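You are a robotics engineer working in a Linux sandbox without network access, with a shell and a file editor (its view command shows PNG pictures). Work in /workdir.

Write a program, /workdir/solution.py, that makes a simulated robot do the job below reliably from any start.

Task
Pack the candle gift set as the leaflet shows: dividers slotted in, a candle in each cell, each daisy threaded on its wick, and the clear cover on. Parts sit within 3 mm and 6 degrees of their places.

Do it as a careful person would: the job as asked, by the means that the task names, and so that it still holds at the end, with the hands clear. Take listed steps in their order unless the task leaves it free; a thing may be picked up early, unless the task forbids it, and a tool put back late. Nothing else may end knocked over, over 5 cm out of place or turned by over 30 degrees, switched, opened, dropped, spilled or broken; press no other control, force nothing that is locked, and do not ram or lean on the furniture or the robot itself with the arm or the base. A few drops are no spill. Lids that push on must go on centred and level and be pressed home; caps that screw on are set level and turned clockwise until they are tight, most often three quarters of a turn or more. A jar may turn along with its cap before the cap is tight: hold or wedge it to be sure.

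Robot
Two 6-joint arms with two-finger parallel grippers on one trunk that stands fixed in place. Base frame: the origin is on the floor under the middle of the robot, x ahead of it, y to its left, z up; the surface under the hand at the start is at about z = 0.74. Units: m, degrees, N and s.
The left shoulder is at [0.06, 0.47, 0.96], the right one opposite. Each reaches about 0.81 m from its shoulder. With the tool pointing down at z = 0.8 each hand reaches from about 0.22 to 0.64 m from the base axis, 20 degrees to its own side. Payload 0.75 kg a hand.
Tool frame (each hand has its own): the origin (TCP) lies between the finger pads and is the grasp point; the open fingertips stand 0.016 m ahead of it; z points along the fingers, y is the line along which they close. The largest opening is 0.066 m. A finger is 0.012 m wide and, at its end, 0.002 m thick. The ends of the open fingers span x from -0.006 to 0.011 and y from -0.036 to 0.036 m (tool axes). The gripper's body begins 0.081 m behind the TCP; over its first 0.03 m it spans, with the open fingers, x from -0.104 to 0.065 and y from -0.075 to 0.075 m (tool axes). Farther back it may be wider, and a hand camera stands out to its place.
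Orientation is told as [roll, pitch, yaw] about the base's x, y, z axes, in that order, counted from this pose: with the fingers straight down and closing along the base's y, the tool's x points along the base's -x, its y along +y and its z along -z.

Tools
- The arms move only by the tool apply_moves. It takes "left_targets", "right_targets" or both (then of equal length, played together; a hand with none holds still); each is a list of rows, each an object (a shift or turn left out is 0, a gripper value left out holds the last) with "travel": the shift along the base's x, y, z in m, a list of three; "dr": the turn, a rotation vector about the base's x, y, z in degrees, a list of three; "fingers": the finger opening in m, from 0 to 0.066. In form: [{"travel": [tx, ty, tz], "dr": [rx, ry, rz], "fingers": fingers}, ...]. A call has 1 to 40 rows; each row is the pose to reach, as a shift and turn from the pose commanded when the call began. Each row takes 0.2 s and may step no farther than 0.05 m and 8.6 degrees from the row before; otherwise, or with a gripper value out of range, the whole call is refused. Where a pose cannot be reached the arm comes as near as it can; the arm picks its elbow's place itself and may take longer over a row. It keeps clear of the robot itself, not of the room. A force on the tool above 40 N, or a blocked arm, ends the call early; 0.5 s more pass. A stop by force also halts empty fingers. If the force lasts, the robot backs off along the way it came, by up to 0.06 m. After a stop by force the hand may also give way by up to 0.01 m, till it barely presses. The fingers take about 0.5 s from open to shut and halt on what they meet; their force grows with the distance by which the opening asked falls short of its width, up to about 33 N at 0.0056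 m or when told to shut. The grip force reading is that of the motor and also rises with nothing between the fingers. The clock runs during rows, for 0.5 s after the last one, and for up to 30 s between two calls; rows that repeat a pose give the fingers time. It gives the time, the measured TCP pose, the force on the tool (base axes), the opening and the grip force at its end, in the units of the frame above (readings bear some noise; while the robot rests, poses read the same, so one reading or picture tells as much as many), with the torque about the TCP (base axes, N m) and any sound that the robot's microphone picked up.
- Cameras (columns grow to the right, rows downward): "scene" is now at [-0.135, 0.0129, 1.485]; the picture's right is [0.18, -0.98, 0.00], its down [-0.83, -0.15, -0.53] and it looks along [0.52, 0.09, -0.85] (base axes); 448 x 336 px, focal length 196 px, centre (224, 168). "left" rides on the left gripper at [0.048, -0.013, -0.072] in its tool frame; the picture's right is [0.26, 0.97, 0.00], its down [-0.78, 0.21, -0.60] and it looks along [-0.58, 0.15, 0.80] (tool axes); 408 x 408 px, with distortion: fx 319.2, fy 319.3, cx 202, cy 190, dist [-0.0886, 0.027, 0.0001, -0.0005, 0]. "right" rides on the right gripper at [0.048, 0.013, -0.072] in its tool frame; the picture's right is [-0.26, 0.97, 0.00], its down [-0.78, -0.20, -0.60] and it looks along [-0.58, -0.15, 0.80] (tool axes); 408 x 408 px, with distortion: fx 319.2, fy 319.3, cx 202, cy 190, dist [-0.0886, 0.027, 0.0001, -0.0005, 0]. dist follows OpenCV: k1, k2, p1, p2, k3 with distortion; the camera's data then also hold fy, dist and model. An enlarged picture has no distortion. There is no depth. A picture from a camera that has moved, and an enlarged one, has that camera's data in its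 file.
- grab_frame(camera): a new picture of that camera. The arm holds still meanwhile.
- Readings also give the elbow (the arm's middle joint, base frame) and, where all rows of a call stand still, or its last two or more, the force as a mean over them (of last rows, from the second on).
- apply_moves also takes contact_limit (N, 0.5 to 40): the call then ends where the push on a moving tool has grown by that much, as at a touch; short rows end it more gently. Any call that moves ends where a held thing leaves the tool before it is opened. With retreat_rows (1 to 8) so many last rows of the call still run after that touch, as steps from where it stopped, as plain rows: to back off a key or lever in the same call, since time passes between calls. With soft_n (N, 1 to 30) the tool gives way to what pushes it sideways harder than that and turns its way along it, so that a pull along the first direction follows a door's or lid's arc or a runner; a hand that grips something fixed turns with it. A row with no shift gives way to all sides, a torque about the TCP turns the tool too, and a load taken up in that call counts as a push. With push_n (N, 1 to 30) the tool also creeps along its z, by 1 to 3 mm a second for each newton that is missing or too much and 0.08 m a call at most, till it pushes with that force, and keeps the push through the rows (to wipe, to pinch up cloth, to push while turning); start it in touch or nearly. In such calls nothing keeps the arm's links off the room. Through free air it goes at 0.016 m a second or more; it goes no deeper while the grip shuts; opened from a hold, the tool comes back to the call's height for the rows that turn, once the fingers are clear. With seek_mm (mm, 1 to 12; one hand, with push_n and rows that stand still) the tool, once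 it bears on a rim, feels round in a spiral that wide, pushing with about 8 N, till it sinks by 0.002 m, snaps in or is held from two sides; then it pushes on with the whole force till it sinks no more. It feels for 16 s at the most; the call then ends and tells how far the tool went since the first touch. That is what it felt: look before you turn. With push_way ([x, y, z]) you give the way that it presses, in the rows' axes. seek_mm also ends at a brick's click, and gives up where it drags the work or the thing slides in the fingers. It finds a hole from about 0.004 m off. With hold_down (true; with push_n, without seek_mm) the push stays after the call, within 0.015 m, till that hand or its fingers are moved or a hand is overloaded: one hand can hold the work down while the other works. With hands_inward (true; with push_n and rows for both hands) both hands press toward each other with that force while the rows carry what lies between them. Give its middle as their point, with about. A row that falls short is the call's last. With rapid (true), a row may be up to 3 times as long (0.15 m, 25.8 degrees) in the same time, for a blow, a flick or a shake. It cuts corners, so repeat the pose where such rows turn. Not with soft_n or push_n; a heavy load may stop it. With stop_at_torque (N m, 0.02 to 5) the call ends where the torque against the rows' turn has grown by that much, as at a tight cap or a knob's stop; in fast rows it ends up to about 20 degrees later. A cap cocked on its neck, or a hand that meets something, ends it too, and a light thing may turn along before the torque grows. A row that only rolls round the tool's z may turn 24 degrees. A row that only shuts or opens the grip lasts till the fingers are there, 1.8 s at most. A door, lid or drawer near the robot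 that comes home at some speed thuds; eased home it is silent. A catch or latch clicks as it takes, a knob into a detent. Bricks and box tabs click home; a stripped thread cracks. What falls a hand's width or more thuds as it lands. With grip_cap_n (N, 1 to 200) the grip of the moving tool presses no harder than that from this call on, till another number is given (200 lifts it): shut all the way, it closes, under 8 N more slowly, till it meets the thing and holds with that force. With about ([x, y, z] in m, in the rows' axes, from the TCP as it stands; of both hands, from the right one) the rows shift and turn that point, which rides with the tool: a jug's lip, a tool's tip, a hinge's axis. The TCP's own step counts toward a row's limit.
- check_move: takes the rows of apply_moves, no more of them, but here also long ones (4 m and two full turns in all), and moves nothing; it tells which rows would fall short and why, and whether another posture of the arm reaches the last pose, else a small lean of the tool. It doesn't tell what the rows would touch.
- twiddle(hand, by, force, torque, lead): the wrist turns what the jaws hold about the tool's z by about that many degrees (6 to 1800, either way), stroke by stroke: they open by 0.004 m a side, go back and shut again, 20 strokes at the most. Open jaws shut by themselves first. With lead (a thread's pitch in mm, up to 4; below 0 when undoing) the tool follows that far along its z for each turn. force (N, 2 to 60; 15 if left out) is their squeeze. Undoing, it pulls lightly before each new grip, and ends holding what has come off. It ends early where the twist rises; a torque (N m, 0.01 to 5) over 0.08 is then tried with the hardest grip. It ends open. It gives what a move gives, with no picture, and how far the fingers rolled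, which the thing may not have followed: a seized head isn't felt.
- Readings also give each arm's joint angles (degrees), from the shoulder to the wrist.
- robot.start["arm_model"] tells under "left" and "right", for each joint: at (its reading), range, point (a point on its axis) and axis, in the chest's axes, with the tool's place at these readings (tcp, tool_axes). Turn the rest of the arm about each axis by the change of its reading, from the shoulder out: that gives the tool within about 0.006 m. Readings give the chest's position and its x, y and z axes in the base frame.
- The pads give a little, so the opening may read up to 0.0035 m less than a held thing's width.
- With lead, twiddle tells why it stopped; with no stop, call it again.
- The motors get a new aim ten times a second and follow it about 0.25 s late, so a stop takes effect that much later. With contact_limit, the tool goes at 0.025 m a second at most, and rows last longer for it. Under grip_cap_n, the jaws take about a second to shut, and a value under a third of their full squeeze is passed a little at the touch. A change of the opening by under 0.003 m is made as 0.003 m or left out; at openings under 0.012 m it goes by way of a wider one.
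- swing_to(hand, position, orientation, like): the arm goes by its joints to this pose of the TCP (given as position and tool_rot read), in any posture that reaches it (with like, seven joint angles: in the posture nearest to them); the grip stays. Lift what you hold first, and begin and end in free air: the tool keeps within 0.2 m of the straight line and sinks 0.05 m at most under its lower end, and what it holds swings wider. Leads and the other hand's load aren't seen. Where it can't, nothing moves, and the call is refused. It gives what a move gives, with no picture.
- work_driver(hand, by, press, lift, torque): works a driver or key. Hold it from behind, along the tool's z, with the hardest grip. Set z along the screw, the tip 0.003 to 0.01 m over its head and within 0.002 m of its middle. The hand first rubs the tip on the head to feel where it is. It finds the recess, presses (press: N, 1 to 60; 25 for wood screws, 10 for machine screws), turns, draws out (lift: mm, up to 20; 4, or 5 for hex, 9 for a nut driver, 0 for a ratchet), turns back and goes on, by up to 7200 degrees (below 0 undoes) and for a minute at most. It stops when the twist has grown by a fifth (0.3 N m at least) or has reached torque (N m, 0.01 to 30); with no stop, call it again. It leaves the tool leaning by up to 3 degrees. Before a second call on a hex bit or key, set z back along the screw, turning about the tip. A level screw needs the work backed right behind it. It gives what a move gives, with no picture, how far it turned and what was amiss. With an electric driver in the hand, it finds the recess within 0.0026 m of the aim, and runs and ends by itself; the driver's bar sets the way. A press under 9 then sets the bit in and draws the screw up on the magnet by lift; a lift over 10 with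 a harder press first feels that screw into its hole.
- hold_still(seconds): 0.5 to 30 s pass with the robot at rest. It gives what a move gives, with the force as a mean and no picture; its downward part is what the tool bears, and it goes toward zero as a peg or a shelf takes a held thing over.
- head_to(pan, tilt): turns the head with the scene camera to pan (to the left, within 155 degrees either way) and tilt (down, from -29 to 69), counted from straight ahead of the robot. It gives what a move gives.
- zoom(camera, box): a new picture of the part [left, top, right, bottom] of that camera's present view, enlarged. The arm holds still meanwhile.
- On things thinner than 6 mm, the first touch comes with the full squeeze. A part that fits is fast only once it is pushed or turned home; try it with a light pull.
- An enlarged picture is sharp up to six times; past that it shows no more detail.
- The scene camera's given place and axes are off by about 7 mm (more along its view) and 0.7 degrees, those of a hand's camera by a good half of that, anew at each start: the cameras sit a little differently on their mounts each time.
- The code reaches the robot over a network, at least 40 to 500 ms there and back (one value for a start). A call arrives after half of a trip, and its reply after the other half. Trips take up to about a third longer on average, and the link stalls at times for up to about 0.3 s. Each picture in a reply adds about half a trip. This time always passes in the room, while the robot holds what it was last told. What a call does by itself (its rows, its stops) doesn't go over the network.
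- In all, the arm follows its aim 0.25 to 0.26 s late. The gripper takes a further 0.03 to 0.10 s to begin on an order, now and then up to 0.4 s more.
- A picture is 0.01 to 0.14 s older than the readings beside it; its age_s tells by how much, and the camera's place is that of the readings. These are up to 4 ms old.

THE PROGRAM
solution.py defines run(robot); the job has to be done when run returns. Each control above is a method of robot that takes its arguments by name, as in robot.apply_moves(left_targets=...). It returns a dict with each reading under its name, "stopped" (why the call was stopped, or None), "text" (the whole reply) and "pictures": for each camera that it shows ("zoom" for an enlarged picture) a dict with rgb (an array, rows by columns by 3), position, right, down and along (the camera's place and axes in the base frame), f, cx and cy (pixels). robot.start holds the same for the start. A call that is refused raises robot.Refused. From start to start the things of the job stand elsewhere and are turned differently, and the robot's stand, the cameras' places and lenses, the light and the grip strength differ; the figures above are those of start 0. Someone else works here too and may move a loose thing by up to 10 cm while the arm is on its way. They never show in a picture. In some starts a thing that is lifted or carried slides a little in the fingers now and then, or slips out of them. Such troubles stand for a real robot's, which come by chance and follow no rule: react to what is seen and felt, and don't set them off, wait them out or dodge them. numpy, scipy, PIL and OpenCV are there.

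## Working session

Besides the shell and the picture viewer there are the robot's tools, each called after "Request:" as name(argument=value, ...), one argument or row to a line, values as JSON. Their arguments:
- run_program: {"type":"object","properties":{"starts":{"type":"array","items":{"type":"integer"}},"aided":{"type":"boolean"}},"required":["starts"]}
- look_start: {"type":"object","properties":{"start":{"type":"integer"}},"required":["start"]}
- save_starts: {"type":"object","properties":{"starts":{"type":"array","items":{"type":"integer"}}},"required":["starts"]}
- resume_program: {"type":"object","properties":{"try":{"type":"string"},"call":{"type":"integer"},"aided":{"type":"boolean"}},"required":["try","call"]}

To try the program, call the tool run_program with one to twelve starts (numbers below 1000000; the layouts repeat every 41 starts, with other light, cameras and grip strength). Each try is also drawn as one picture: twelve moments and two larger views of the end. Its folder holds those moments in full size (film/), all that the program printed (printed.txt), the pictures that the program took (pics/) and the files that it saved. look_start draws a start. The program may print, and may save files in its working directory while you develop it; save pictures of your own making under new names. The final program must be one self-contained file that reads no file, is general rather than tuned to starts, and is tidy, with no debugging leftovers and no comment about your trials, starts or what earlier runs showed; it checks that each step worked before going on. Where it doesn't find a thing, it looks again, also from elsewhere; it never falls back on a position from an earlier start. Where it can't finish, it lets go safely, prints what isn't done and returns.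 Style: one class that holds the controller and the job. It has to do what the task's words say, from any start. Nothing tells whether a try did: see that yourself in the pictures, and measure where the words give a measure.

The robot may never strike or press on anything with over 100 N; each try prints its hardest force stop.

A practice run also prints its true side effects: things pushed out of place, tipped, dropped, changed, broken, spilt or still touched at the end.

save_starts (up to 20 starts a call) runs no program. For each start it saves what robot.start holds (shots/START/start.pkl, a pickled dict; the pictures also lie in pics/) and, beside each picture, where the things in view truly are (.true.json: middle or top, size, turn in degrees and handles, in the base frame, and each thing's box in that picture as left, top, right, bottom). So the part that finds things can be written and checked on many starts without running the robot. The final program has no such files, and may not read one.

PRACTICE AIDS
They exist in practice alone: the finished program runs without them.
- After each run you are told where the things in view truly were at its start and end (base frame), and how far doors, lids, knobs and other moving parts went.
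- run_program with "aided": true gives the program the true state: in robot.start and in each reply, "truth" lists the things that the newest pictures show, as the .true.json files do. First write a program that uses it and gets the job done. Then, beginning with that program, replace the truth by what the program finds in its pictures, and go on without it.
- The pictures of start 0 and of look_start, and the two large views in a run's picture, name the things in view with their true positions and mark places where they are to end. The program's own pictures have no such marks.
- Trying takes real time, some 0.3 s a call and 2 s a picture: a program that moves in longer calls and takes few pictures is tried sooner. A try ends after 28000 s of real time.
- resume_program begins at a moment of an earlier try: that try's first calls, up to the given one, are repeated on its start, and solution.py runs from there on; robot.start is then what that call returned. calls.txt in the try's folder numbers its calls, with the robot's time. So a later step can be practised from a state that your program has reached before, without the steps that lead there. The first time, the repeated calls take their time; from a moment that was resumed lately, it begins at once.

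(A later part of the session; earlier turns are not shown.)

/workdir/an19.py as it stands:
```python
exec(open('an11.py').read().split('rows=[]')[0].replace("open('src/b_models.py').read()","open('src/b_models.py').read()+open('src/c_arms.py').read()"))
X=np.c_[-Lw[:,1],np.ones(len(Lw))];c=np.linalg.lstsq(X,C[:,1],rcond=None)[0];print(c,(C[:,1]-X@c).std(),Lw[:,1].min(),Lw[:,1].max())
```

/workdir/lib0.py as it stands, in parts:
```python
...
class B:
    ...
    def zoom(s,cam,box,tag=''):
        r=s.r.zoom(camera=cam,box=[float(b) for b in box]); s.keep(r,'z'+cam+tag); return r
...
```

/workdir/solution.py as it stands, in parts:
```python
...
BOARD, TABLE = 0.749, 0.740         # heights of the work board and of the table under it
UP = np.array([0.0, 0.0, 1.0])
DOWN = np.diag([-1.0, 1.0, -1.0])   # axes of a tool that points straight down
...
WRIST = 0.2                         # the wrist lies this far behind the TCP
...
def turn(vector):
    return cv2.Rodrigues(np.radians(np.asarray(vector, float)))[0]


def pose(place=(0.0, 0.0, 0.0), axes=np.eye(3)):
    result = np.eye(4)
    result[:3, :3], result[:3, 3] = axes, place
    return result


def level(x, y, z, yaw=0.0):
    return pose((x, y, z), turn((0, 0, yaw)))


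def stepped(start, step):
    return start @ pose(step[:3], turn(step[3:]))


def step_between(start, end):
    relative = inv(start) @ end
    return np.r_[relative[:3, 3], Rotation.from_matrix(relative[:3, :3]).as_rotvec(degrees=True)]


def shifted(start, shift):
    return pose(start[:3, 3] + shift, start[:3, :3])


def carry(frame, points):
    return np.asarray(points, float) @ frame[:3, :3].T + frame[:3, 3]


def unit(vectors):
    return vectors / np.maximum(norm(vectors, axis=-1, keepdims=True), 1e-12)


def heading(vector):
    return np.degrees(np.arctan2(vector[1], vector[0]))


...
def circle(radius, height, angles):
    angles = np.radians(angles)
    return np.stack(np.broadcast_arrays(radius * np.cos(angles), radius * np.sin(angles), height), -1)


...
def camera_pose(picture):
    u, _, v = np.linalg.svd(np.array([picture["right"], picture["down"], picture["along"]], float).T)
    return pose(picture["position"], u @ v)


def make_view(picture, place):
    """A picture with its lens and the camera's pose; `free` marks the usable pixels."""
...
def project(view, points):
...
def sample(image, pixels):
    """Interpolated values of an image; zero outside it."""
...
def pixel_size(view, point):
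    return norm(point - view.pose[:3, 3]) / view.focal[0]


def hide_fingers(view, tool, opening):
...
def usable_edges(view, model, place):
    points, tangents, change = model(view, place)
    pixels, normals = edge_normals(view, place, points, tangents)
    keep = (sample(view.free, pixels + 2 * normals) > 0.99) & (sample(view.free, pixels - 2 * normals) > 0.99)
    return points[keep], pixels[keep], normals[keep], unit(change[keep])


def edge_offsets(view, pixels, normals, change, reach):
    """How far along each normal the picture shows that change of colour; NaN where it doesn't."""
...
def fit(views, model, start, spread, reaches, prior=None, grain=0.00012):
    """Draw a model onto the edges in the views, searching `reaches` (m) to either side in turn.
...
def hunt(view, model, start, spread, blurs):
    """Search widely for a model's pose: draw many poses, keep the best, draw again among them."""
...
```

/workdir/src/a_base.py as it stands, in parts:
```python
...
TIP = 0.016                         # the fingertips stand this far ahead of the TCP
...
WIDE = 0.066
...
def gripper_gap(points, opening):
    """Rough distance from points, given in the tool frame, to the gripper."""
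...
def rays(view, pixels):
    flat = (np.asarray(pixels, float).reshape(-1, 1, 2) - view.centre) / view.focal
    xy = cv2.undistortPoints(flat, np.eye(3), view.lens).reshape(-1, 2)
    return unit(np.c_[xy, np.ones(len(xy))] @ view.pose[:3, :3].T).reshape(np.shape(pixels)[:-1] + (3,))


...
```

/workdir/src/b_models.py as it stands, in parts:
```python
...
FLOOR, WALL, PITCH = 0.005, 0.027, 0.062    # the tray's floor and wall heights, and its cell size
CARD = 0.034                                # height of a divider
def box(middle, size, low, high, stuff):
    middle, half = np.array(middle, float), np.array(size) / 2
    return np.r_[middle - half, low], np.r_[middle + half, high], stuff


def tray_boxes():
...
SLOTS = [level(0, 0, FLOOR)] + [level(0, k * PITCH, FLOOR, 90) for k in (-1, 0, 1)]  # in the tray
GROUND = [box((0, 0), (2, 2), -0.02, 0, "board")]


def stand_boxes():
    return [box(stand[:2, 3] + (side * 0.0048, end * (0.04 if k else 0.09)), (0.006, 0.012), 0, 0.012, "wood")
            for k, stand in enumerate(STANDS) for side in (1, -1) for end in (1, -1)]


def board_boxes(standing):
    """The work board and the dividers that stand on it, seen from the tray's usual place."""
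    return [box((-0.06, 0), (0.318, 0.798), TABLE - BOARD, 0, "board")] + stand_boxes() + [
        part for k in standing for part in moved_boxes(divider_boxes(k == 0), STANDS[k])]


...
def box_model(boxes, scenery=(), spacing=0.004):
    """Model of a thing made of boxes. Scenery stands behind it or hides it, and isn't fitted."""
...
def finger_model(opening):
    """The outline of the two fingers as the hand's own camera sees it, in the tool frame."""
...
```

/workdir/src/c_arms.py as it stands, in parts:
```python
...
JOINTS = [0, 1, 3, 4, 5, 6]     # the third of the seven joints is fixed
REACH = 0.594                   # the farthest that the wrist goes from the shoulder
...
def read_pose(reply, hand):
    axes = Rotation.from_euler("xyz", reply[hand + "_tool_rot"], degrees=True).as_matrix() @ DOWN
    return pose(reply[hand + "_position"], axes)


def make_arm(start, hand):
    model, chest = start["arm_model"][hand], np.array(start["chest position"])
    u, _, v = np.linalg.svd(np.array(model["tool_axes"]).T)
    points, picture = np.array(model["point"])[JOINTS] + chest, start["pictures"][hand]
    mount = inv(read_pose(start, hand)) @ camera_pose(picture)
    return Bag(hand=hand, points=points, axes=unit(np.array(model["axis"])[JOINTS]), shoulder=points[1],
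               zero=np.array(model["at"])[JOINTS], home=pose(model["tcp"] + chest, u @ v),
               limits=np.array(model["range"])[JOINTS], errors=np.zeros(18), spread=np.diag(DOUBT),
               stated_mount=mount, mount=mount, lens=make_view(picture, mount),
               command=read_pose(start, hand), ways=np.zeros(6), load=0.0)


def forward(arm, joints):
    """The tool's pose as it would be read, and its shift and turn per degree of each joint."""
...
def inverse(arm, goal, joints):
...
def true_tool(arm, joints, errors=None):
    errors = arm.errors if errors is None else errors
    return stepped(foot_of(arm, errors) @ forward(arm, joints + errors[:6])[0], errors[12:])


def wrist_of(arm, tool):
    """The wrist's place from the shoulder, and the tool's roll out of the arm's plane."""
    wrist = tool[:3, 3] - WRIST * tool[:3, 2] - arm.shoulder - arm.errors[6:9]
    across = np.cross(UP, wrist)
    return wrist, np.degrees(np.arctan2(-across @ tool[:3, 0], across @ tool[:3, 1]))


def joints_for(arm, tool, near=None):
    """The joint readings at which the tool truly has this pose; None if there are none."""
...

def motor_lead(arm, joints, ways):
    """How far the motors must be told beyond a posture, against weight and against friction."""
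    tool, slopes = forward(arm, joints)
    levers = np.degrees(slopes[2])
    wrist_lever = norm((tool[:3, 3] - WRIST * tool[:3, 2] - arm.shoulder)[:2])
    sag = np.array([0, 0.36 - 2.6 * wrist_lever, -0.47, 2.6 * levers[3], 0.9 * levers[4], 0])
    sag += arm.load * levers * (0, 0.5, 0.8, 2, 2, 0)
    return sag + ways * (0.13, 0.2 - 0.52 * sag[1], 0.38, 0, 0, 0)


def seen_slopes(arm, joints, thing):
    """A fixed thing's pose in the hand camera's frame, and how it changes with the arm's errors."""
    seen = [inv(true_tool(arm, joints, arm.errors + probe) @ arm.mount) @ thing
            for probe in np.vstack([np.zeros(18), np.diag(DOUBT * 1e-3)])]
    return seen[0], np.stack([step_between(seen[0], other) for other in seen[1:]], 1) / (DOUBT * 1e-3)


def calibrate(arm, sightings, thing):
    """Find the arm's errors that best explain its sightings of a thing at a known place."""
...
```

View /workdir/tmp/a.png

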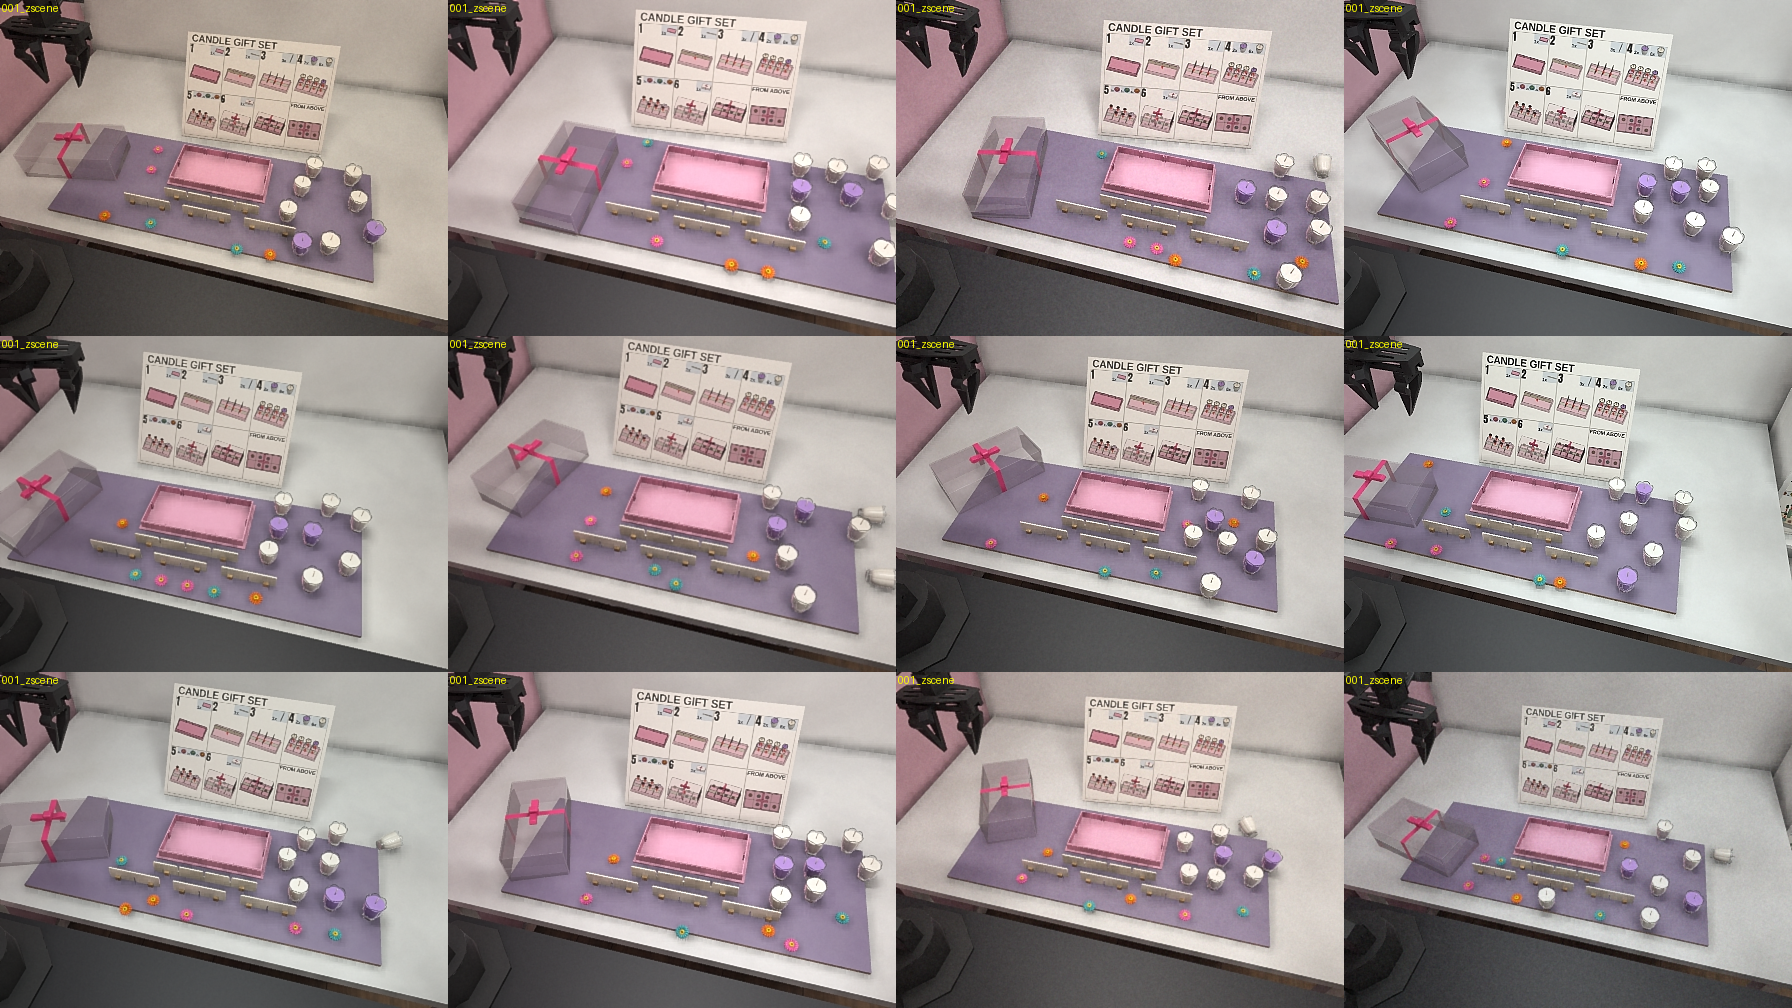

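```bash
cd /workdir; mkdir -p dev; python3 - <<'E'
import re
s=open('src/c_arms.py').read()
s=s.replace("0.36 - 2.6 * wrist_lever","0.066 - 2.4 * wrist_lever").replace("0.2 - 0.52 * sag[1]","0.22 - 0.55 * sag[1]")
s=s.replace('''               command=read_pose(start, hand), ways=np.zeros(6), load=0.0)''','''               command=read_pose(start, hand), unsure=False, side=0.0, held=None)''')
s=s.replace('''    sag += arm.load * levers * (0, 0.5, 0.8, 2, 2, 0)
''','')
s=s.replace('''def motor_lead(''','''def workable(arm, joints):
    """Whether a posture keeps off the joints' limits and off the wrist's dead point."""
    if joints is None:
        return False
    wrist = carry(forward(arm, joints)[0], (0, 0, -WRIST)) - arm.shoulder
    return (norm(wrist) < REACH and norm(wrist[:2]) > 0.2 and joints[4] > 18 and abs(joints[3]) < 100
            and (np.abs(joints - arm.limits.mean(1)) < np.diff(arm.limits)[:, 0] / 2 - 4).all())


def line(arm, joints, tool):
    """Postures that lead the tool straight from a posture to a pose; None if it can't follow."""
    start, postures = true_tool(arm, joints), [joints]
    step = step_between(start, tool)
    for share in np.linspace(0, 1, int(norm(step[:3]) / 0.02 + norm(step[3:]) / 10) + 2)[1:]:
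        postures.append(joints_for(arm, stepped(start, share * step), postures[-1]))
        if postures[-1] is None:
            return None
    return np.array(postures)


def leaning(bearing, lean, roll=0.0):
    """Axes of a tool whose tip leans from straight down toward a compass bearing."""
    return turn((0, 0, bearing)) @ turn((0, -lean, 0)) @ DOWN @ turn((0, 0, roll))


def motor_lead(''')
open('src/c_arms.py','w').write(s)
E
cat > src/e_motion.py <<'E'


# ---------------------------------------------------------------------------- the job

class CandlePacker:
    """Controls the two arms and the cameras, and packs the set with them."""

    def __init__(self, robot):
        self.robot = robot
        self.left, self.right = self.arms = [make_arm(robot.start, hand) for hand in ("left", "right")]
        for arm in self.arms:
            self.read(arm, robot.start)
        self.head, self.head_error = None, np.eye(4)
        self.board = self.tray = None
        self.things = []

    # ------------------------------------------------------------------------ moving

    def read(self, arm, reply):
        arm.joints = np.array(reply[arm.hand + "_joint angles"])[JOINTS]
        arm.opening = reply[arm.hand + "_opening"]
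        self.note(arm, read_pose(reply, arm.hand))

    def note(self, arm, reading):
        joints = inverse(arm, reading, arm.joints)
        arm.joints = arm.joints if joints is None else joints
        arm.tool = true_tool(arm, arm.joints)

    def send(self, arm, commands, fingers=None, **options):
        """Play commanded poses, and tell whether the arm got through them."""
        poses = [arm.command]
        for command in commands:
            step = step_between(poses[-1], command)
            parts = int(max(norm(step[:3]) / 0.048, norm(step[3:]) / 8.3)) + 1
            poses += [stepped(poses[-1], step * (k + 1) / parts) for k in range(parts)]
        grip = {} if fingers is None else {"fingers": float(fingers)}
        for first in range(1, len(poses), 40):
            part = np.array(poses[first:first + 40])
            turns = Rotation.from_matrix(part[:, :3, :3] @ arm.command[:3, :3].T).as_rotvec(degrees=True)
            rows = [dict(travel=shift.tolist(), dr=spin.tolist(), **grip)
                    for shift, spin in zip(part[:, :3, 3] - arm.command[:3, 3], turns)]
            reply = self.robot.apply_moves(**{arm.hand + "_targets": rows}, **options)
            self.read(arm, reply)
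            arm.command = part[-1]
            if reply["stopped"]:
                arm.command, arm.unsure = forward(arm, arm.joints + motor_lead(arm, arm.joints, 0))[0], True
                return False
        return True

    def follow(self, arm, legs, pace=0.04, fingers=None):
        """Run through lists of postures, easing into each one's end and leading the soft joints."""
        commands = []
        for leg in legs:
            tools = [forward(arm, joints)[0] for joints in leg]
            steps = np.array([step_between(a, b) for a, b in zip(tools, tools[1:])])
            effort = np.r_[0, np.cumsum(np.maximum(norm(steps[:, :3], axis=1) / pace, norm(steps[:, 3:], axis=1) / 7))]
            share = np.linspace(0, 1, int(1.5 * effort[-1]) + 4)
            share = share * share * (3 - 2 * share)
            postures = np.stack([np.interp(share * effort[-1], effort, column) for column in leg.T], 1)
            ways = np.tanh(np.diff(postures, axis=0) / np.diff(share)[:, None] / 0.08)
            commands += [forward(arm, q + motor_lead(arm, q, way))[0] for q, way in zip(postures[1:], ways)]
        through = self.send(arm, commands, fingers)
        arm.side = ways[-1, 0] * arm.axes[0, 2]
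        if through and arm.unsure:
            arm.command, arm.unsure = forward(arm, arm.joints + motor_lead(arm, arm.joints, ways[-1]))[0], False
        return through

    def straight(self, arm, tool, pace=0.02):
        leg = line(arm, arm.joints, tool)
        return leg is not None and self.follow(arm, [leg], pace)

    def steer(self, arm, point, goal):
        """One small move that brings a point of the tool toward a goal; tells what is left."""
        miss = goal - carry(arm.tool, point)
        out = (arm.tool[:3, 3] - arm.shoulder) * (1, 1, 0)
        across = np.cross(UP, unit(out))
        shift = miss[2] * UP + 0.6 * (miss @ unit(out)) * unit(out)
        if abs(miss @ across) > 0.0003:
            side = np.sign(miss @ across)
            shift += (0.8 * (miss @ across) + 0.0019 * norm(out) * (side - arm.side)) * across
            arm.side = side
        self.send(arm, [shifted(arm.command, shift)])
        return goal - carry(arm.tool, point)

    def grip(self, arm, opening, **options):
        self.send(arm, [arm.command] * 2, opening, **options)

    def swing_aside(self, arm):
        """The first move, by which the commanded pose becomes known."""
        arm.command = self.rest_pose(arm)
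        angles = Rotation.from_matrix(arm.command[:3, :3] @ DOWN).as_euler("xyz", degrees=True)
        self.read(arm, self.robot.swing_to(hand=arm.hand, position=arm.command[:3, 3].tolist(),
                                           orientation=angles.tolist()))

    def rest_pose(self, arm):
        return pose((0.33, arm.shoulder[1], 1.1), DOWN)

    def travel(self, arm, tool, fingers=None):
        goal = joints_for(arm, tool)
        return self.follow(arm, [np.linspace(arm.joints, goal, 12)], fingers=fingers)

    # ------------------------------------------------------------------------ looking

    def picture(self, camera, view, middle, radius):
        """The camera's whole picture, or the part of its view within a radius of a point."""
        size = np.array(view.free.shape[::-1], float)
        scale = np.clip(2 * radius / pixel_size(view, middle) / size[0], 1 / 6, 1) if radius else 1
        if scale > 0.85:
            return self.robot.grab_frame(camera=camera)["pictures"][camera]
        corner = np.clip(project(view, middle) - scale * size / 2, 0, (1 - scale) * size)
        return self.robot.zoom(camera=camera, box=np.r_[corner, corner + scale * size].tolist())["pictures"]["zoom"]

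    def look(self, arm, middle=None, radius=None):
        arm.lens.pose = arm.tool @ arm.mount
        picture = self.picture(arm.hand, arm.lens, middle, radius)
        self.note(arm, camera_pose(picture) @ inv(arm.stated_mount))
        view = make_view(picture, arm.tool @ arm.mount)
        hide_fingers(view, arm.tool, arm.opening)
        return view

    def overlook(self, middle=None, radius=None):
        picture = self.picture("scene", self.head, middle, radius)
        return make_view(picture, self.head_error @ camera_pose(picture))

    def aim(self, arm, middle, axes, distance):
        """A pose with these axes from which the hand's camera looks at a point, farther off if need be."""
        for more in np.arange(0, 0.25, 0.02):
            camera = middle - (distance + more) * axes @ unit(np.array([-0.5, 0, 0.87]))
            tool = pose(camera - axes @ arm.mount[:3, 3], axes)
            if workable(arm, joints_for(arm, tool)):
                return tool
        return None

    # ------------------------------------------------------------------------ getting ready

    def find_board(self):
        """Find the board by the pink tray on it, and correct the head camera's pose by the board."""
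        self.robot.head_to(pan=6, tilt=48)
        picture = self.robot.grab_frame(camera="scene")["pictures"]["scene"]
        self.head = make_view(picture, camera_pose(picture))
        grid = np.stack(np.meshgrid(np.arange(0.25, 0.72, 0.004), np.arange(-0.45, 0.55, 0.004), BOARD + 0.01), -1)[:, :, 0]
        tone = sample(self.head.tone, project(self.head, grid))
        pink = tone[..., 0] - tone[..., 1]
        pink = cv2.blur(np.clip(pink - np.median(pink), 0, 0.25), (33, 64))
        x, y, _ = grid[np.unravel_index(pink.argmax(), pink.shape)]
        model = box_model(tray_boxes() + board_boxes(range(4)), TABLE_TOP)
        place, spread = level(x, y, BOARD), np.array([0.012, 0.012, 0.012, 0.8, 0.8, 1.5])
        view = self.overlook(carry(place, (-0.06, 0, 0)), 0.45)
        found = fit([view], model, hunt(view, model, place, spread, (0.012, 0.006, 0.003, 0.002)), spread,
                    (0.006, 0.004, 0.003), place)
        closer = self.overlook(carry(found.pose, (-0.06, 0, 0)), 0.23)
        found = fit([view, closer], model, found.pose, spread, (0.003, 0.002), place)
        if found.share < 0.35:
            raise RuntimeError("the work board was not found")
        self.board = self.tray = level(*found.pose[:2, 3], BOARD)
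        self.head_error = self.board @ inv(found.pose)
        self.head.pose = self.head_error @ self.head.pose
        return found

    def learn_camera(self, arm):
        """Find how the hand's camera sits, by the fingers that it sees."""
        view, model = self.look(arm), finger_model(arm.opening)
        view.pose, view.free = arm.stated_mount, np.ones_like(view.free)
        spread = np.array([0.003] * 3 + [0.4] * 3)
        found = fit([view], model, hunt(view, model, np.eye(4), spread, (0.003, 0.0015, 0.0007)), spread,
                    (0.0015, 0.0007, 0.0005), np.eye(4), grain=0)
        if found.share > 0.6:
            arm.mount = inv(found.pose) @ arm.stated_mount
        return found.share > 0.6

    def learn_arm(self, arm):
        """Look at the board from many sides and find how the arm differs from its readings."""
        model, sightings = box_model(tray_boxes() + board_boxes(range(4)), TABLE_TOP), []
        toward = np.sign(arm.shoulder[1])
        for x, y, swing, lean, roll, distance in STUDIES:
            middle = carry(self.board, (x, y * toward + (-0.1 if toward < 0 else 0), 0))
            tool = self.aim(arm, middle, leaning(heading(middle - arm.shoulder) + swing * toward, lean, roll * toward), distance)
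            if tool is None or not self.travel(arm, tool):
                continue
            if not sightings:
                self.learn_camera(arm)
            view = self.look(arm)
            spread = seen_slopes(arm, arm.joints, self.board)[1] @ arm.spread
            spread = np.linalg.cholesky(spread @ spread.T + np.diag(np.square([0.001] * 3 + [0.25] * 3)))
            found = fit([view], model, hunt(view, model, self.board, spread, (0.008, 0.004, 0.002, 0.001, 0.0007)),
                        spread, (0.003, 0.0015, 0.001), self.board)
            if found.share > 0.45:
                sightings.append(Bag(joints=arm.joints, seen=inv(view.pose) @ found.pose, sharpness=found.sharpness))
                calibrate(arm, sightings, self.board)
                arm.tool = true_tool(arm, arm.joints)
            self.trace("study", arm, view, model, found, sightings)
        if len(sightings) < 4:
            raise RuntimeError(f"the {arm.hand} hand's camera could not find the board")
E
cat >> src/c_arms.py <<'E'


# Views of the board for learning an arm: the point aimed at, the tool's bearing, lean and roll, the range.
STUDIES = [(-0.05, 0.03, 0, 5, 0, 0.33), (-0.08, 0.1, 30, 20, 0, 0.3), (-0.06, 0.0, -50, 0, 0, 0.26),
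           (-0.1, 0.12, 0, -15, 0, 0.24), (-0.06, 0.08, 0, 12, 80, 0.24), (-0.06, 0.05, 0, 12, -90, 0.24),
           (-0.02, -0.06, 0, 25, 0, 0.24), (-0.1, -0.08, 45, 5, 0, 0.22)]
E
python3 - <<'E'
s=open('/workdir/src/b_models.py').read()
s=s.replace('''GROUND = [box((0, 0), (2, 2), -0.02, 0, "board")]''','''GROUND = [box((0, 0), (2, 2), -0.02, 0, "board")]
TABLE_TOP = [box((0, 0), (2, 2), -0.03, TABLE - BOARD, "table")]''')
open('/workdir/src/b_models.py','w').write(s)
E
cat > build.py <<'E'
import sys,glob
# build.py [dev files...]  -> solution.py
text=''.join(open(f).read() for f in sorted(glob.glob('/workdir/src/*.py')))
for f in sys.argv[1:]: text+='\n\n'+open(f).read()
open('/workdir/solution.py','w').write(text)
compile(text,'solution.py','exec'); print(len(text.splitlines()),'lines')
E
cat > load.py <<'E'
import glob,pickle,sys,time,json
exec(''.join(open(f).read() for f in sorted(glob.glob('/workdir/src/*.py'))))
np.set_printoptions(precision=2,suppress=True,linewidth=220)
MM=np.array([1e3,1e3,1e3,1,1,1])
def draw(v,model,T,sc=1,flip=True):
    im=cv2.resize(v.rgb,None,fx=sc,fy=sc,interpolation=cv2.INTER_CUBIC)
    im=(im*(0.6+0.4*cv2.resize(v.free,None,fx=sc,fy=sc)[...,None])).astype(np.uint8)
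    if model is not None:
      p,px,n,ch=usable_edges(v,model,T)
      if len(p):
        off=edge_offsets(v,px,n,ch,max(2,0.0004/pixel_size(v,T[:3,3])))
        for a,o in zip(px,off):
            a=(a+.5)*sc-.5;cv2.circle(im,(int(a[0]*16),int(a[1]*16)),12,(0,255,0) if abs(o)<max(.7,.00024/pixel_size(v,T[:3,3])) else (255,0,0),-1,cv2.LINE_AA,4)
    return np.ascontiguousarray((im[::-1,::-1] if flip and v.pose[2,1]>0 else im)[...,::-1])
def sheet(ims,cols,f='/workdir/tmp/a.png',labels=None):
    h=max(i.shape[0] for i in ims);w=max(i.shape[1] for i in ims);M=np.zeros((h*((len(ims)+cols-1)//cols),w*min(cols,len(ims)),3),np.uint8)
    for k,i in enumerate(ims):
        y,x=k//cols*h,k%cols*w;M[y:y+i.shape[0],x:x+i.shape[1]]=i
        if labels: cv2.putText(M,str(labels[k]),(x+2,y+12),0,.42,(0,255,255),1,cv2.LINE_AA)
    cv2.imwrite(f,M)
def loadview(f):
    d=pickle.load(open(f,'rb'));v=make_view(d['picture'],d['pose']);v.free=d['free'].astype(np.float32);v.info=d;return v
E
cat > dev/base.py <<'E'
import pickle,time
np.set_printoptions(precision=2,suppress=True,linewidth=220)
MM=np.array([1e3,1e3,1e3,1,1,1])
class Spy:
    def __init__(s,robot):
        s.r=robot;s.start=robot.start;s.Refused=robot.Refused;s.calls=0;s.last=None;s.pic=None;s.truth=robot.start.get('truth');s.t=0
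    def __getattr__(s,name):
        f=getattr(s.r,name)
        def call(**k):
            r=f(**k);s.calls+=1;s.last=r;s.t=r.get('time_s',s.t)
            if r.get('pictures'): s.pic=list(r['pictures'].values())[-1]
            if r.get('truth'): s.truth=r['truth']
            if r.get('stopped'): print('   STOP call',s.calls,r['stopped'],flush=True)
            return r
        return call
class Dev(CandlePacker):
    n=0;tag=''
    def __init__(s,robot):
        super().__init__(Spy(robot))
    def keep(s,view,arm=None):
        d=dict(picture=s.robot.pic,pose=view.pose,free=view.free.astype(bool),truth=s.robot.truth,call=s.robot.calls,board=s.board,tray=s.tray,tag=s.tag)
        if arm: d.update(tool=arm.tool,joints=arm.joints,opening=arm.opening,mount=arm.mount,hand=arm.hand)
        view.name=f'{s.n:03d}';pickle.dump(d,open(f'v{s.n:03d}_{arm.hand if arm else "scene"}{s.tag}.pkl','wb'));s.n+=1;return view
    def look(s,arm,*a,**k): return s.keep(super().look(arm,*a,**k),arm)
    def overlook(s,*a,**k): return s.keep(super().overlook(*a,**k))
    def trace(s,what,arm,view,model,found,sightings):
        print(view.name,arm.hand,step_between(s.board,found.pose)*MM,'share %.2f'%found.share,found.count,np.array([x.strain for x in sightings]).round(),'z %.3f'%arm.tool[2,3],arm.joints.round(),flush=True)
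E
cat > dev/t19.py <<'E'
def run(robot):
    s=Dev(robot);t0=time.time()
    for arm in s.arms: s.swing_aside(arm)
    f=s.find_board();print('board',s.board[:3,3]*1e3,f.share,step_between(s.board,f.pose)*MM)
    for arm in s.arms:
        s.learn_arm(arm);print(arm.errors*np.r_[[1]*6,MM,MM],step_between(arm.stated_mount,arm.mount)*MM,s.robot.t,time.time()-t0)
        s.travel(arm,s.rest_pose(arm))
    pickle.dump({k:v for k,v in s.__dict__.items() if k!='robot'},open('state.pk','wb'));print('calls',s.robot.calls)
E
python3 build.py dev/base.py dev/t19.py; python3 - <<'E'
exec(open('/workdir/load.py').read())
st=pickle.load(open('/workdir/shots/3/start.pkl','rb'))
class R: start=st
s=CandlePacker(R)
for ty in(.08,.28):
  s.board=level(.513,ty,BOARD)
  for arm in s.arms:
    print(arm.hand,arm.joints,joints_for(arm,arm.tool),joints_for(arm,s.rest_pose(arm)))
    toward=np.sign(arm.shoulder[1])
    for x, y, swing, lean, roll, distance in STUDIES:
        middle = carry(s.board, (x, y * toward + (-0.1 if toward < 0 else 0), 0))
        tool = s.aim(arm, middle, leaning(heading(middle - arm.shoulder) + swing * toward, lean, roll * toward), distance)
        print(None if tool is None else (tool[:3,3],joints_for(arm,tool).round()))
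E
```

```text
739 lines
left [ 62.78  30.51  49.54   0.07 101.    62.45] [ 62.78  30.51  49.54   0.07 101.    62.45] [ -0.01 -16.47  99.73  -0.    96.78  -0.06]
(array([0.37, 0.21, 0.95]), array([ 40.,   9., 100.,   0.,  66.,  -2.]))
(array([0.28, 0.21, 0.89]), array([ 59.,  -2., 129., -23.,  42.,  67.]))
(array([0.47, 0.16, 0.9 ]), array([ 37.,  36.,  67.,  -0.,  77., -58.]))
(array([0.39, 0.23, 0.9 ]), array([36., 26., 86., -0., 83., -1.]))
(array([0.48, 0.23, 0.88]), array([ 29.,  22.,  95.,   2.,  51., -91.]))
(array([0.38, 0.1 , 0.88]), array([ 50.,  24.,  93.,  -2.,  51., 101.]))
(array([0.42, 0.12, 0.84]), array([ 44.,  25., 103.,   2.,  27.,  -3.]))
(array([0.34, 0.02, 0.86]), array([59., 39., 70., -4., 68., 52.]))
right [19.42  9.1  82.65  0.06 89.01 19.28] [19.42  9.1  82.65  0.06 89.01 19.28] [  0.01 -16.47  99.72   0.    96.8   -0.04]
(array([ 0.38, -0.16,  0.95]), array([44., 16., 89.,  0., 69., -2.]))
(array([ 0.28, -0.17,  0.89]), array([ 62.,   4., 122., -22.,  43.,  63.]))
(array([ 0.48, -0.1 ,  0.9 ]), array([ 42.,  47.,  47.,  -0.,  86., -57.]))
(array([ 0.4 , -0.17,  0.9 ]), array([42., 33., 74., -0., 88., -1.]))
(array([ 0.48, -0.17,  0.88]), array([ 35.,  29.,  83.,   2.,  56., -90.]))
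(array([ 0.37, -0.05,  0.88]), array([54., 31., 81., -2., 56., 99.]))
(array([ 0.42, -0.06,  0.84]), array([48., 32., 90.,  1., 33., -3.]))
(array([0.35, 0.03, 0.86]), array([62., 51., 47., -4., 79., 51.]))
left [ 62.78  30.51  49.54   0.07 101.    62.45] [ 62.78  30.51  49.54   0.07 101.    62.45] [ -0.01 -16.47  99.73  -0.    96.78  -0.06]
(array([0.34, 0.37, 0.95]), array([ 19., -10., 123.,   0.,  63.,  -3.]))
(array([0.28, 0.35, 0.89]), array([ 43., -17., 145., -25.,  44.,  77.]))
(array([0.45, 0.36, 0.9 ]), array([ 16.,  14., 102.,  -0.,  63., -60.]))
(array([0.38, 0.42, 0.9 ]), array([  9.,  11., 109.,  -1.,  75.,  -2.]))
(array([0.45, 0.44, 0.88]), array([  4.,   8., 117.,   4.,  43., -95.]))
(array([0.39, 0.28, 0.88]), array([ 32.,   8., 118.,  -4.,  43., 104.]))
(array([0.37, 0.31, 0.87]), array([ 27.,  -1., 137.,   4.,  19.,  -6.]))
(array([0.34, 0.2 , 0.86]), array([ 46.,  14., 111.,  -5.,  51.,  56.]))
right [19.42  9.1  82.65  0.06 89.01 19.28] [19.42  9.1  82.65  0.06 89.01 19.28] [  0.01 -16.47  99.72   0.    96.8   -0.04]
(array([ 0.36, -0.04,  1.07]), array([ 56.,  36.,  35.,   0., 104.,  -1.]))
(array([ 0.3 , -0.  ,  0.89]), array([ 68.,  29.,  84., -17.,  53.,  51.]))
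None
None
None
None
(array([0.42, 0.09, 0.88]), array([57., 54., 42.,  1., 59., -2.]))
None
```

```bash
cd /workdir; python3 - <<'E'
exec(open('/workdir/load.py').read())
for k in (1,3):
  d=pickle.load(open(f'runs/005_start{k}/001_zscene.pkl','rb'));P=d['pictures']['zoom'];v=make_view(P,camera_pose(P))
  t=[t for t in pickle.load(open(f'shots/{k}/start.pkl','rb')).get('truth',[])]
  T=[t for t in json.load(open(f'shots/{k}/pics/000_scene.true.json'))['things'] if t['name']=='long divider'][0]['centre']
  F=level(T[0]+.107,T[1],BOARD)
  model=box_model(tray_boxes()+board_boxes(range(4)),TABLE_TOP);sp=np.array([0.012, 0.012, 0.012, 0.8, 0.8, 1.5])
  r=fit([v],model,hunt(v,model,F,sp,(.012,.006,.003,.002)),sp,(.006,.004,.003),F);print(r.share,step_between(F,r.pose)*MM)
  v.pose=F@inv(r.pose)@v.pose
  im=draw(v,model,F,3)
  for lean in (15,):
    L=F@pose((.14,0,TABLE-BOARD),turn((0,lean,0)))
    px=project(v,carry(L,[(0,.17,0),(0,-.17,0),(0,-.17,.24),(0,.17,.24)]))
    cv2.polylines(im,[((px+.5)*3).astype(np.int32)],True,(255,0,0))
  cv2.imwrite(f'tmp/l{k}.png',im)
  if k==3: print(v.pose)
cv2.imwrite('tmp/a.png',np.hstack([cv2.imread(f'tmp/l{k}.png')[:800,250:1150] for k in (1,3)]))
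E
```

```text
0.867080745341615 [  5.96   2.36 -21.43   0.01   0.75  -0.23]
0.8678414096916299 [ 5.64 20.07 -9.93  0.67  0.29  0.08]
[[ 0.24 -0.72  0.65 -0.14]
 [-0.97 -0.19  0.15  0.01]
 [ 0.01 -0.67 -0.74  1.51]
 [ 0.    0.    0.    1.  ]]
```

View /workdir/tmp/a.png

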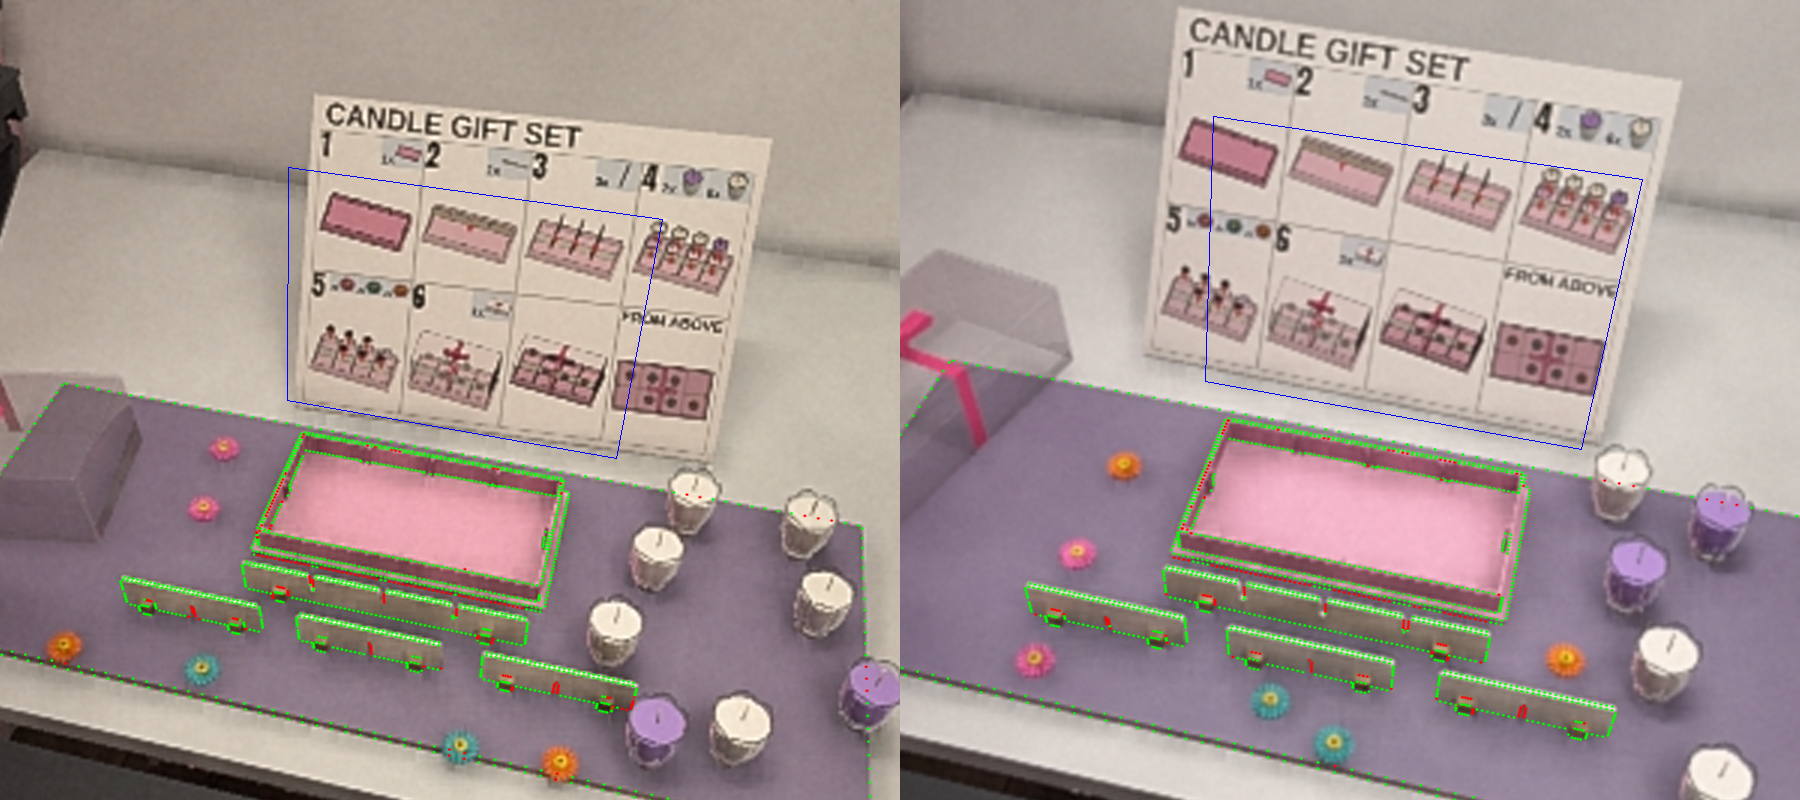

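```bash
cd /workdir; python3 - <<'E'
exec(open('/workdir/load.py').read())
for k,pts in ((1,[(293+250,408),(713+250,462),(314+250,95),(773+250,139)]),(3,[(495,357),(950,445),(528,7),(1032,80)])):
  d=pickle.load(open(f'runs/005_start{k}/001_zscene.pkl','rb'));P=d['pictures']['zoom'];v=make_view(P,camera_pose(P))
  T=[t for t in json.load(open(f'shots/{k}/pics/000_scene.true.json'))['things'] if t['name']=='long divider'][0]['centre']
  F=level(T[0]+.107,T[1],BOARD)
  model=box_model(tray_boxes()+board_boxes(range(4)),TABLE_TOP);sp=np.array([0.012, 0.012, 0.012, 0.8, 0.8, 1.5])
  r=fit([v],model,hunt(v,model,F,sp,(.012,.006,.003,.002)),sp,(.006,.004,.003),F)
  v.pose=inv(r.pose)@v.pose;w=rays(v,np.array(pts)/3-.5);e=v.pose[:3,3]
  b=[e+w[i]*(-.009-e[2])/w[i,2] for i in(0,1)];W=norm(b[0]-b[1])
  a=w[2]/w[2,2]-w[3]/w[3,2];dz=-W/norm(a)
  print(T,np.array(b)*1e3,W,(e+w[2]/w[2,2]*dz)*1e3,(e+w[3]/w[3,2]*dz)*1e3)
E
```

```text
[0.406, 0.18, 0.766] [[ 130.86  160.89   -9.  ]
 [ 158.49 -261.92   -9.  ]] 0.42371155161662427 [284.42 169.68 252.04] [ 309.97 -253.26  252.04]
[0.406, 0.13, 0.766] [[ 157.64  234.24   -9.  ]
 [ 149.57 -185.01   -9.  ]] 0.41932723880421346 [306.01 231.59 256.15] [ 296.8  -187.64  256.15]
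```

```bash
cd /workdir; cat > src/d_room.py <<'E'


# ---------------------------------------------------------------------------- room to move

def lattice(xs, ys, zs):
    return np.array(list(product(np.atleast_1d(xs), np.atleast_1d(ys), np.atleast_1d(zs))), float)


def spaced(half, gap):
    return np.linspace(-half, half, int(2 * half / gap) + 2)


def frame_points(half_x, half_y, heights, gap):
    return np.vstack([lattice((-half_x, half_x), spaced(half_y, gap), heights),
                      lattice(spaced(half_x, gap), (-half_y, half_y), heights)])


ROUND = np.arange(0, 360, 30)
CLOUDS = {  # points on each thing's surface
    "tray": frame_points(0.0645, 0.1265, WALL, 0.008),
    "long divider": lattice(0, spaced(0.123, 0.008), (0, CARD)),
    "short divider": lattice(0, spaced(0.061, 0.008), (0, CARD)),
    "candle": np.vstack([circle(0.012, 0, ROUND[::2]), circle(0.019, 0.025, ROUND), circle(0.021, 0.042, ROUND),
                         circle(0.022, 0.056, ROUND), (0, 0, 0.069)]),
    "daisy": np.vstack([circle(0.0135, 0.001, ROUND), circle(0.0135, 0.007, ROUND), (0, 0, 0.009)]),
    "cover": np.vstack([frame_points(0.069, 0.131, (0, 0.04, 0.083), 0.015), lattice(0, spaced(0.038, 0.015), 0.101),
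                        lattice(spaced(0.05, 0.025), spaced(0.11, 0.025), 0.083)]),
}
STAND_POINTS = np.vstack([lattice((low[0], high[0]), (low[1], high[1]), high[2]) for low, high, _ in stand_boxes()])
LEAFLET = carry(pose((0.125, 0, TABLE - BOARD), turn((0, 29, 0))), lattice(0, spaced(0.28, 0.025), 0.15 + spaced(0.15, 0.025)))


def ground_under(board, points):
    local = carry(inv(board), points)
    return np.where((np.abs(local[..., 0] + 0.06) < 0.159) & (np.abs(local[..., 1]) < 0.399), BOARD, TABLE)


def clearance(tool, opening, points, load=None):
    """The least room round the gripper, and round the (kind, pose in the tool) that it carries."""
    corners = np.vstack([lattice((-0.003, 0.007), (-opening / 2, opening / 2), TIP),
                         lattice((-0.105, 0.04), (-0.078, 0.078), -0.076), lattice(0.07, (-0.03, 0.03), -0.064)])
    gaps = [gripper_gap(carry(inv(tool), points), opening).min(), carry(tool, corners)[:, 2].min() - BOARD]
    if load:
        cloud, place = CLOUDS[load[0]], tool @ load[1]
        local = carry(inv(place), points)
        outside = np.maximum(np.maximum(cloud.min(0) - local, local - cloud.max(0)), 0)
        gaps += [norm(outside, axis=1).min(), carry(place, cloud)[:, 2].min() - BOARD]
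    return min(gaps)


def raised(arm, tool, height):
    """The tool lifted to a height, and drawn toward the shoulder as far as its reach demands."""
    tool = shifted(tool, max(height - tool[2, 3], 0) * UP)
    wrist = wrist_of(arm, tool)[0]
    excess = norm(wrist[:2]) - np.sqrt((REACH - 0.006) ** 2 - wrist[2] ** 2)
    return shifted(tool, -max(excess, 0) * unit(wrist * (1, 1, 0)))
E
python3 - <<'E'
s=open('/workdir/src/e_motion.py').read()
old=s[s.index("    def travel(self"):s.index("    # ------------------------------------------------------------------------ looking")]
new='''    def obstacles(self, *spared):
        loose = [thing for thing in self.things if not any(thing is other for other in spared)]
        return np.vstack([carry(self.board, STAND_POINTS), carry(self.board, LEAFLET), carry(self.tray, CLOUDS["tray"])]
                         + [carry(thing.pose, CLOUDS[thing.kind]) for thing in loose])

    def travel(self, arm, tool, fingers=None):
        """Go to a pose through free air, passing as high as the things on the way demand."""
        points, opening = self.obstacles(arm.held), max(arm.opening, fingers or 0)
        load = arm.held and (arm.held.kind, arm.held.in_hand)
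        goal = joints_for(arm, tool)
        if goal is None:
            return False
        wanted = min(0.025, *(clearance(end, opening, points, load) - 0.003 for end in (arm.tool, tool)))
        routes = []
        for height in np.r_[0, np.arange(0.84, 1.1, 0.03)]:
            rise, fall = (line(arm, joints, raised(arm, end, height)) for joints, end in ((arm.joints, arm.tool), (goal, tool)))
            if rise is None or fall is None:
                continue
            legs = [rise, np.linspace(rise[-1], fall[-1], int(np.abs(rise[-1] - fall[-1]).max() / 2) + 2), fall[::-1]]
            routes.append((min(clearance(true_tool(arm, joints), opening, points, load) for joints in np.vstack(legs)), legs))
            if routes[-1][0] >= wanted:
                break
        if not routes:
            return False
        legs = max(routes, key=lambda route: route[0])[1]
        return self.follow(arm, [leg for leg in legs if np.ptp(leg, axis=0).max() > 0.5] or [np.array([arm.joints, goal])],
                           fingers=fingers)

'''
s=s.replace(old,new)
old=s[s.index("    def aim(self"):s.index("    # ------------------------------------------------------------------------ getting ready")]
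new='''    def aim(self, arm, middle, axes, distance, room=0.02):
        """A pose with these axes from which the hand's camera sees a point, farther off if need be."""
        points, inward = self.obstacles(arm.held), unit((arm.shoulder - middle) * (1, 1, 0))
        for back, aside in sorted(product(np.arange(0, 0.16, 0.02), repeat=2), key=lambda more: more[0] + 1.5 * more[1]):
            camera = middle - (distance + back) * axes @ unit(np.array([-0.5, 0, 0.87])) + aside * inward
            tool = pose(camera - axes @ arm.mount[:3, 3], axes)
            if (aside < 0.4 * (distance + back) and norm(wrist_of(arm, tool)[0]) < REACH
                    and clearance(tool, WIDE, points) > room and workable(arm, joints_for(arm, tool))):
                return tool
        return None

'''
s=s.replace(old,new)
s=s.replace("lean, roll * toward), distance)","lean, roll * toward), distance, 0.045)")
s=s.replace("middle = carry(self.board, (x, y * toward + (-0.1 if toward < 0 else 0), 0))","middle = carry(self.board, (x, y if toward > 0 else -0.13 - 0.5 * y, 0))")
open('/workdir/src/e_motion.py','w').write(s)
E
cat >> dev/base.py <<'E'
KIND=lambda n:'candle' if 'candle' in n else 'daisy' if 'daisy' in n else 'cover' if 'cover' in n else n
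def true_things(s):
    seen={}
    for y in(-.25,0,.25,.5):
        s.overlook(np.array([.45,y,BOARD]),.22)
        for t in s.robot.truth: seen[tuple(t['centre'])]=t
    L=[t for t in seen.values() if t['name']=='long divider'][0]['centre'];off=s.board[:3,3]-(L[0]+.107,L[1],BOARD);out=[]
    for t in seen.values():
        k=KIND(t['name'])
        if k not in CLOUDS or k=='tray': continue
        R=turn((0,0,t['yaw']+(90 if k in('cover','long divider','short divider') else 0)))
        if t['tilt']>60: R=turn((0,0,t['yaw']))@turn((0,t['tilt'],0))
        out.append(Bag(kind=k,colour=t['name'].split()[0],pose=pose(t['centre']+off-R[:,2]*t['size'][2]/2,R),truth=t))
    return out
E
cat > dev/t19.py <<'E'
def run(robot):
    s=Dev(robot);t0=time.time()
    for arm in s.arms: s.swing_aside(arm)
    f=s.find_board();print('board',s.board[:3,3]*1e3,f.share,step_between(s.board,f.pose)*MM)
    s.things=true_things(s);print(len(s.things))
    for arm in s.arms:
        s.learn_arm(arm);print(arm.errors*np.r_[[1]*6,MM,MM],step_between(arm.stated_mount,arm.mount)*MM,s.robot.t,time.time()-t0)
        s.travel(arm,s.rest_pose(arm))
    pickle.dump({k:v for k,v in s.__dict__.items() if k!='robot'},open('state.pk','wb'));print('calls',s.robot.calls)
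E
python3 build.py dev/base.py dev/t19.py; python3 - <<'E'
exec(open('/workdir/load.py').read())
st=pickle.load(open('/workdir/shots/3/start.pkl','rb'))
class R: start=st
s=CandlePacker(R)
for ty in(.08,.28):
  s.board=s.tray=level(.513,ty,BOARD)
  for arm in s.arms:
    toward=np.sign(arm.shoulder[1])
    for x, y, swing, lean, roll, distance in STUDIES:
        middle = carry(s.board, (x, y if toward > 0 else -0.13 - 0.5 * y, 0))
        tool = s.aim(arm, middle, leaning(heading(middle - arm.shoulder) + swing * toward, lean, roll * toward), distance,.045)
        print(None if tool is None else (tool[:3,3],joints_for(arm,tool).round()))
E
```

```text
836 lines
(array([0.37, 0.21, 0.95]), array([ 40.,   9., 100.,   0.,  66.,  -2.]))
(array([0.28, 0.21, 0.89]), array([ 59.,  -2., 129., -23.,  42.,  67.]))
(array([0.47, 0.16, 0.9 ]), array([ 37.,  36.,  67.,  -0.,  77., -58.]))
(array([0.39, 0.23, 0.9 ]), array([36., 26., 86., -0., 83., -1.]))
(array([0.48, 0.23, 0.88]), array([ 29.,  22.,  95.,   2.,  51., -91.]))
(array([0.38, 0.1 , 0.88]), array([ 50.,  24.,  93.,  -2.,  51., 101.]))
(array([0.41, 0.13, 0.85]), array([ 44.,  21., 106.,   2.,  27.,  -3.]))
(array([0.34, 0.02, 0.86]), array([59., 39., 70., -4., 68., 52.]))
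(array([ 0.38, -0.17,  0.95]), array([43., 14., 92.,  0., 69., -2.]))
(array([ 0.28, -0.15,  0.89]), array([ 62.,   6., 119., -22.,  43.,  62.]))
(array([ 0.48, -0.13,  0.9 ]), array([ 39.,  41.,  58.,  -0.,  81., -58.]))
(array([ 0.4 , -0.14,  0.9 ]), array([44., 38., 66., -0., 92., -1.]))
(array([ 0.48, -0.16,  0.88]), array([ 35.,  31.,  81.,   2.,  56., -90.]))
(array([ 0.37, -0.05,  0.88]), array([54., 30., 82., -2., 56., 99.]))
(array([ 0.42, -0.12,  0.84]), array([ 44.,  25., 103.,   2.,  27.,  -3.]))
(array([ 0.34, -0.03,  0.86]), array([59., 37., 73., -4., 67., 53.]))
(array([0.34, 0.37, 0.95]), array([ 19., -10., 123.,   0.,  63.,  -3.]))
(array([0.28, 0.35, 0.89]), array([ 43., -17., 145., -25.,  44.,  77.]))
(array([0.45, 0.36, 0.9 ]), array([ 16.,  14., 102.,  -0.,  63., -60.]))
(array([0.38, 0.42, 0.9 ]), array([  9.,  11., 109.,  -1.,  75.,  -2.]))
(array([0.45, 0.44, 0.88]), array([  4.,   8., 117.,   4.,  43., -95.]))
(array([0.39, 0.28, 0.88]), array([ 32.,   8., 118.,  -4.,  43., 104.]))
(array([0.37, 0.31, 0.87]), array([ 27.,  -1., 137.,   4.,  19.,  -6.]))
(array([0.34, 0.2 , 0.86]), array([ 46.,  14., 111.,  -5.,  51.,  56.]))
(array([ 0.39, -0.  ,  0.95]), array([55., 46., 40.,  0., 90., -1.]))
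(array([0.3 , 0.02, 0.89]), array([ 69.,  32.,  79., -16.,  55.,  50.]))
(array([ 0.43, -0.05,  0.95]), array([ 48.,  48.,  35.,  -0.,  97., -60.]))
(array([ 0.33, -0.06,  0.98]), array([ 56.,  41.,  46.,  -0., 109.,  -1.]))
(array([ 0.46, -0.  ,  0.88]), array([ 49.,  53.,  39.,   1.,  75., -87.]))
(array([0.34, 0.08, 0.88]), array([64., 53., 40., -1., 75., 97.]))
(array([0.44, 0.07, 0.84]), array([55., 55., 46.,  1., 54., -2.]))
(array([0.28, 0.06, 0.89]), array([69., 49., 45., -4., 83., 52.]))
```

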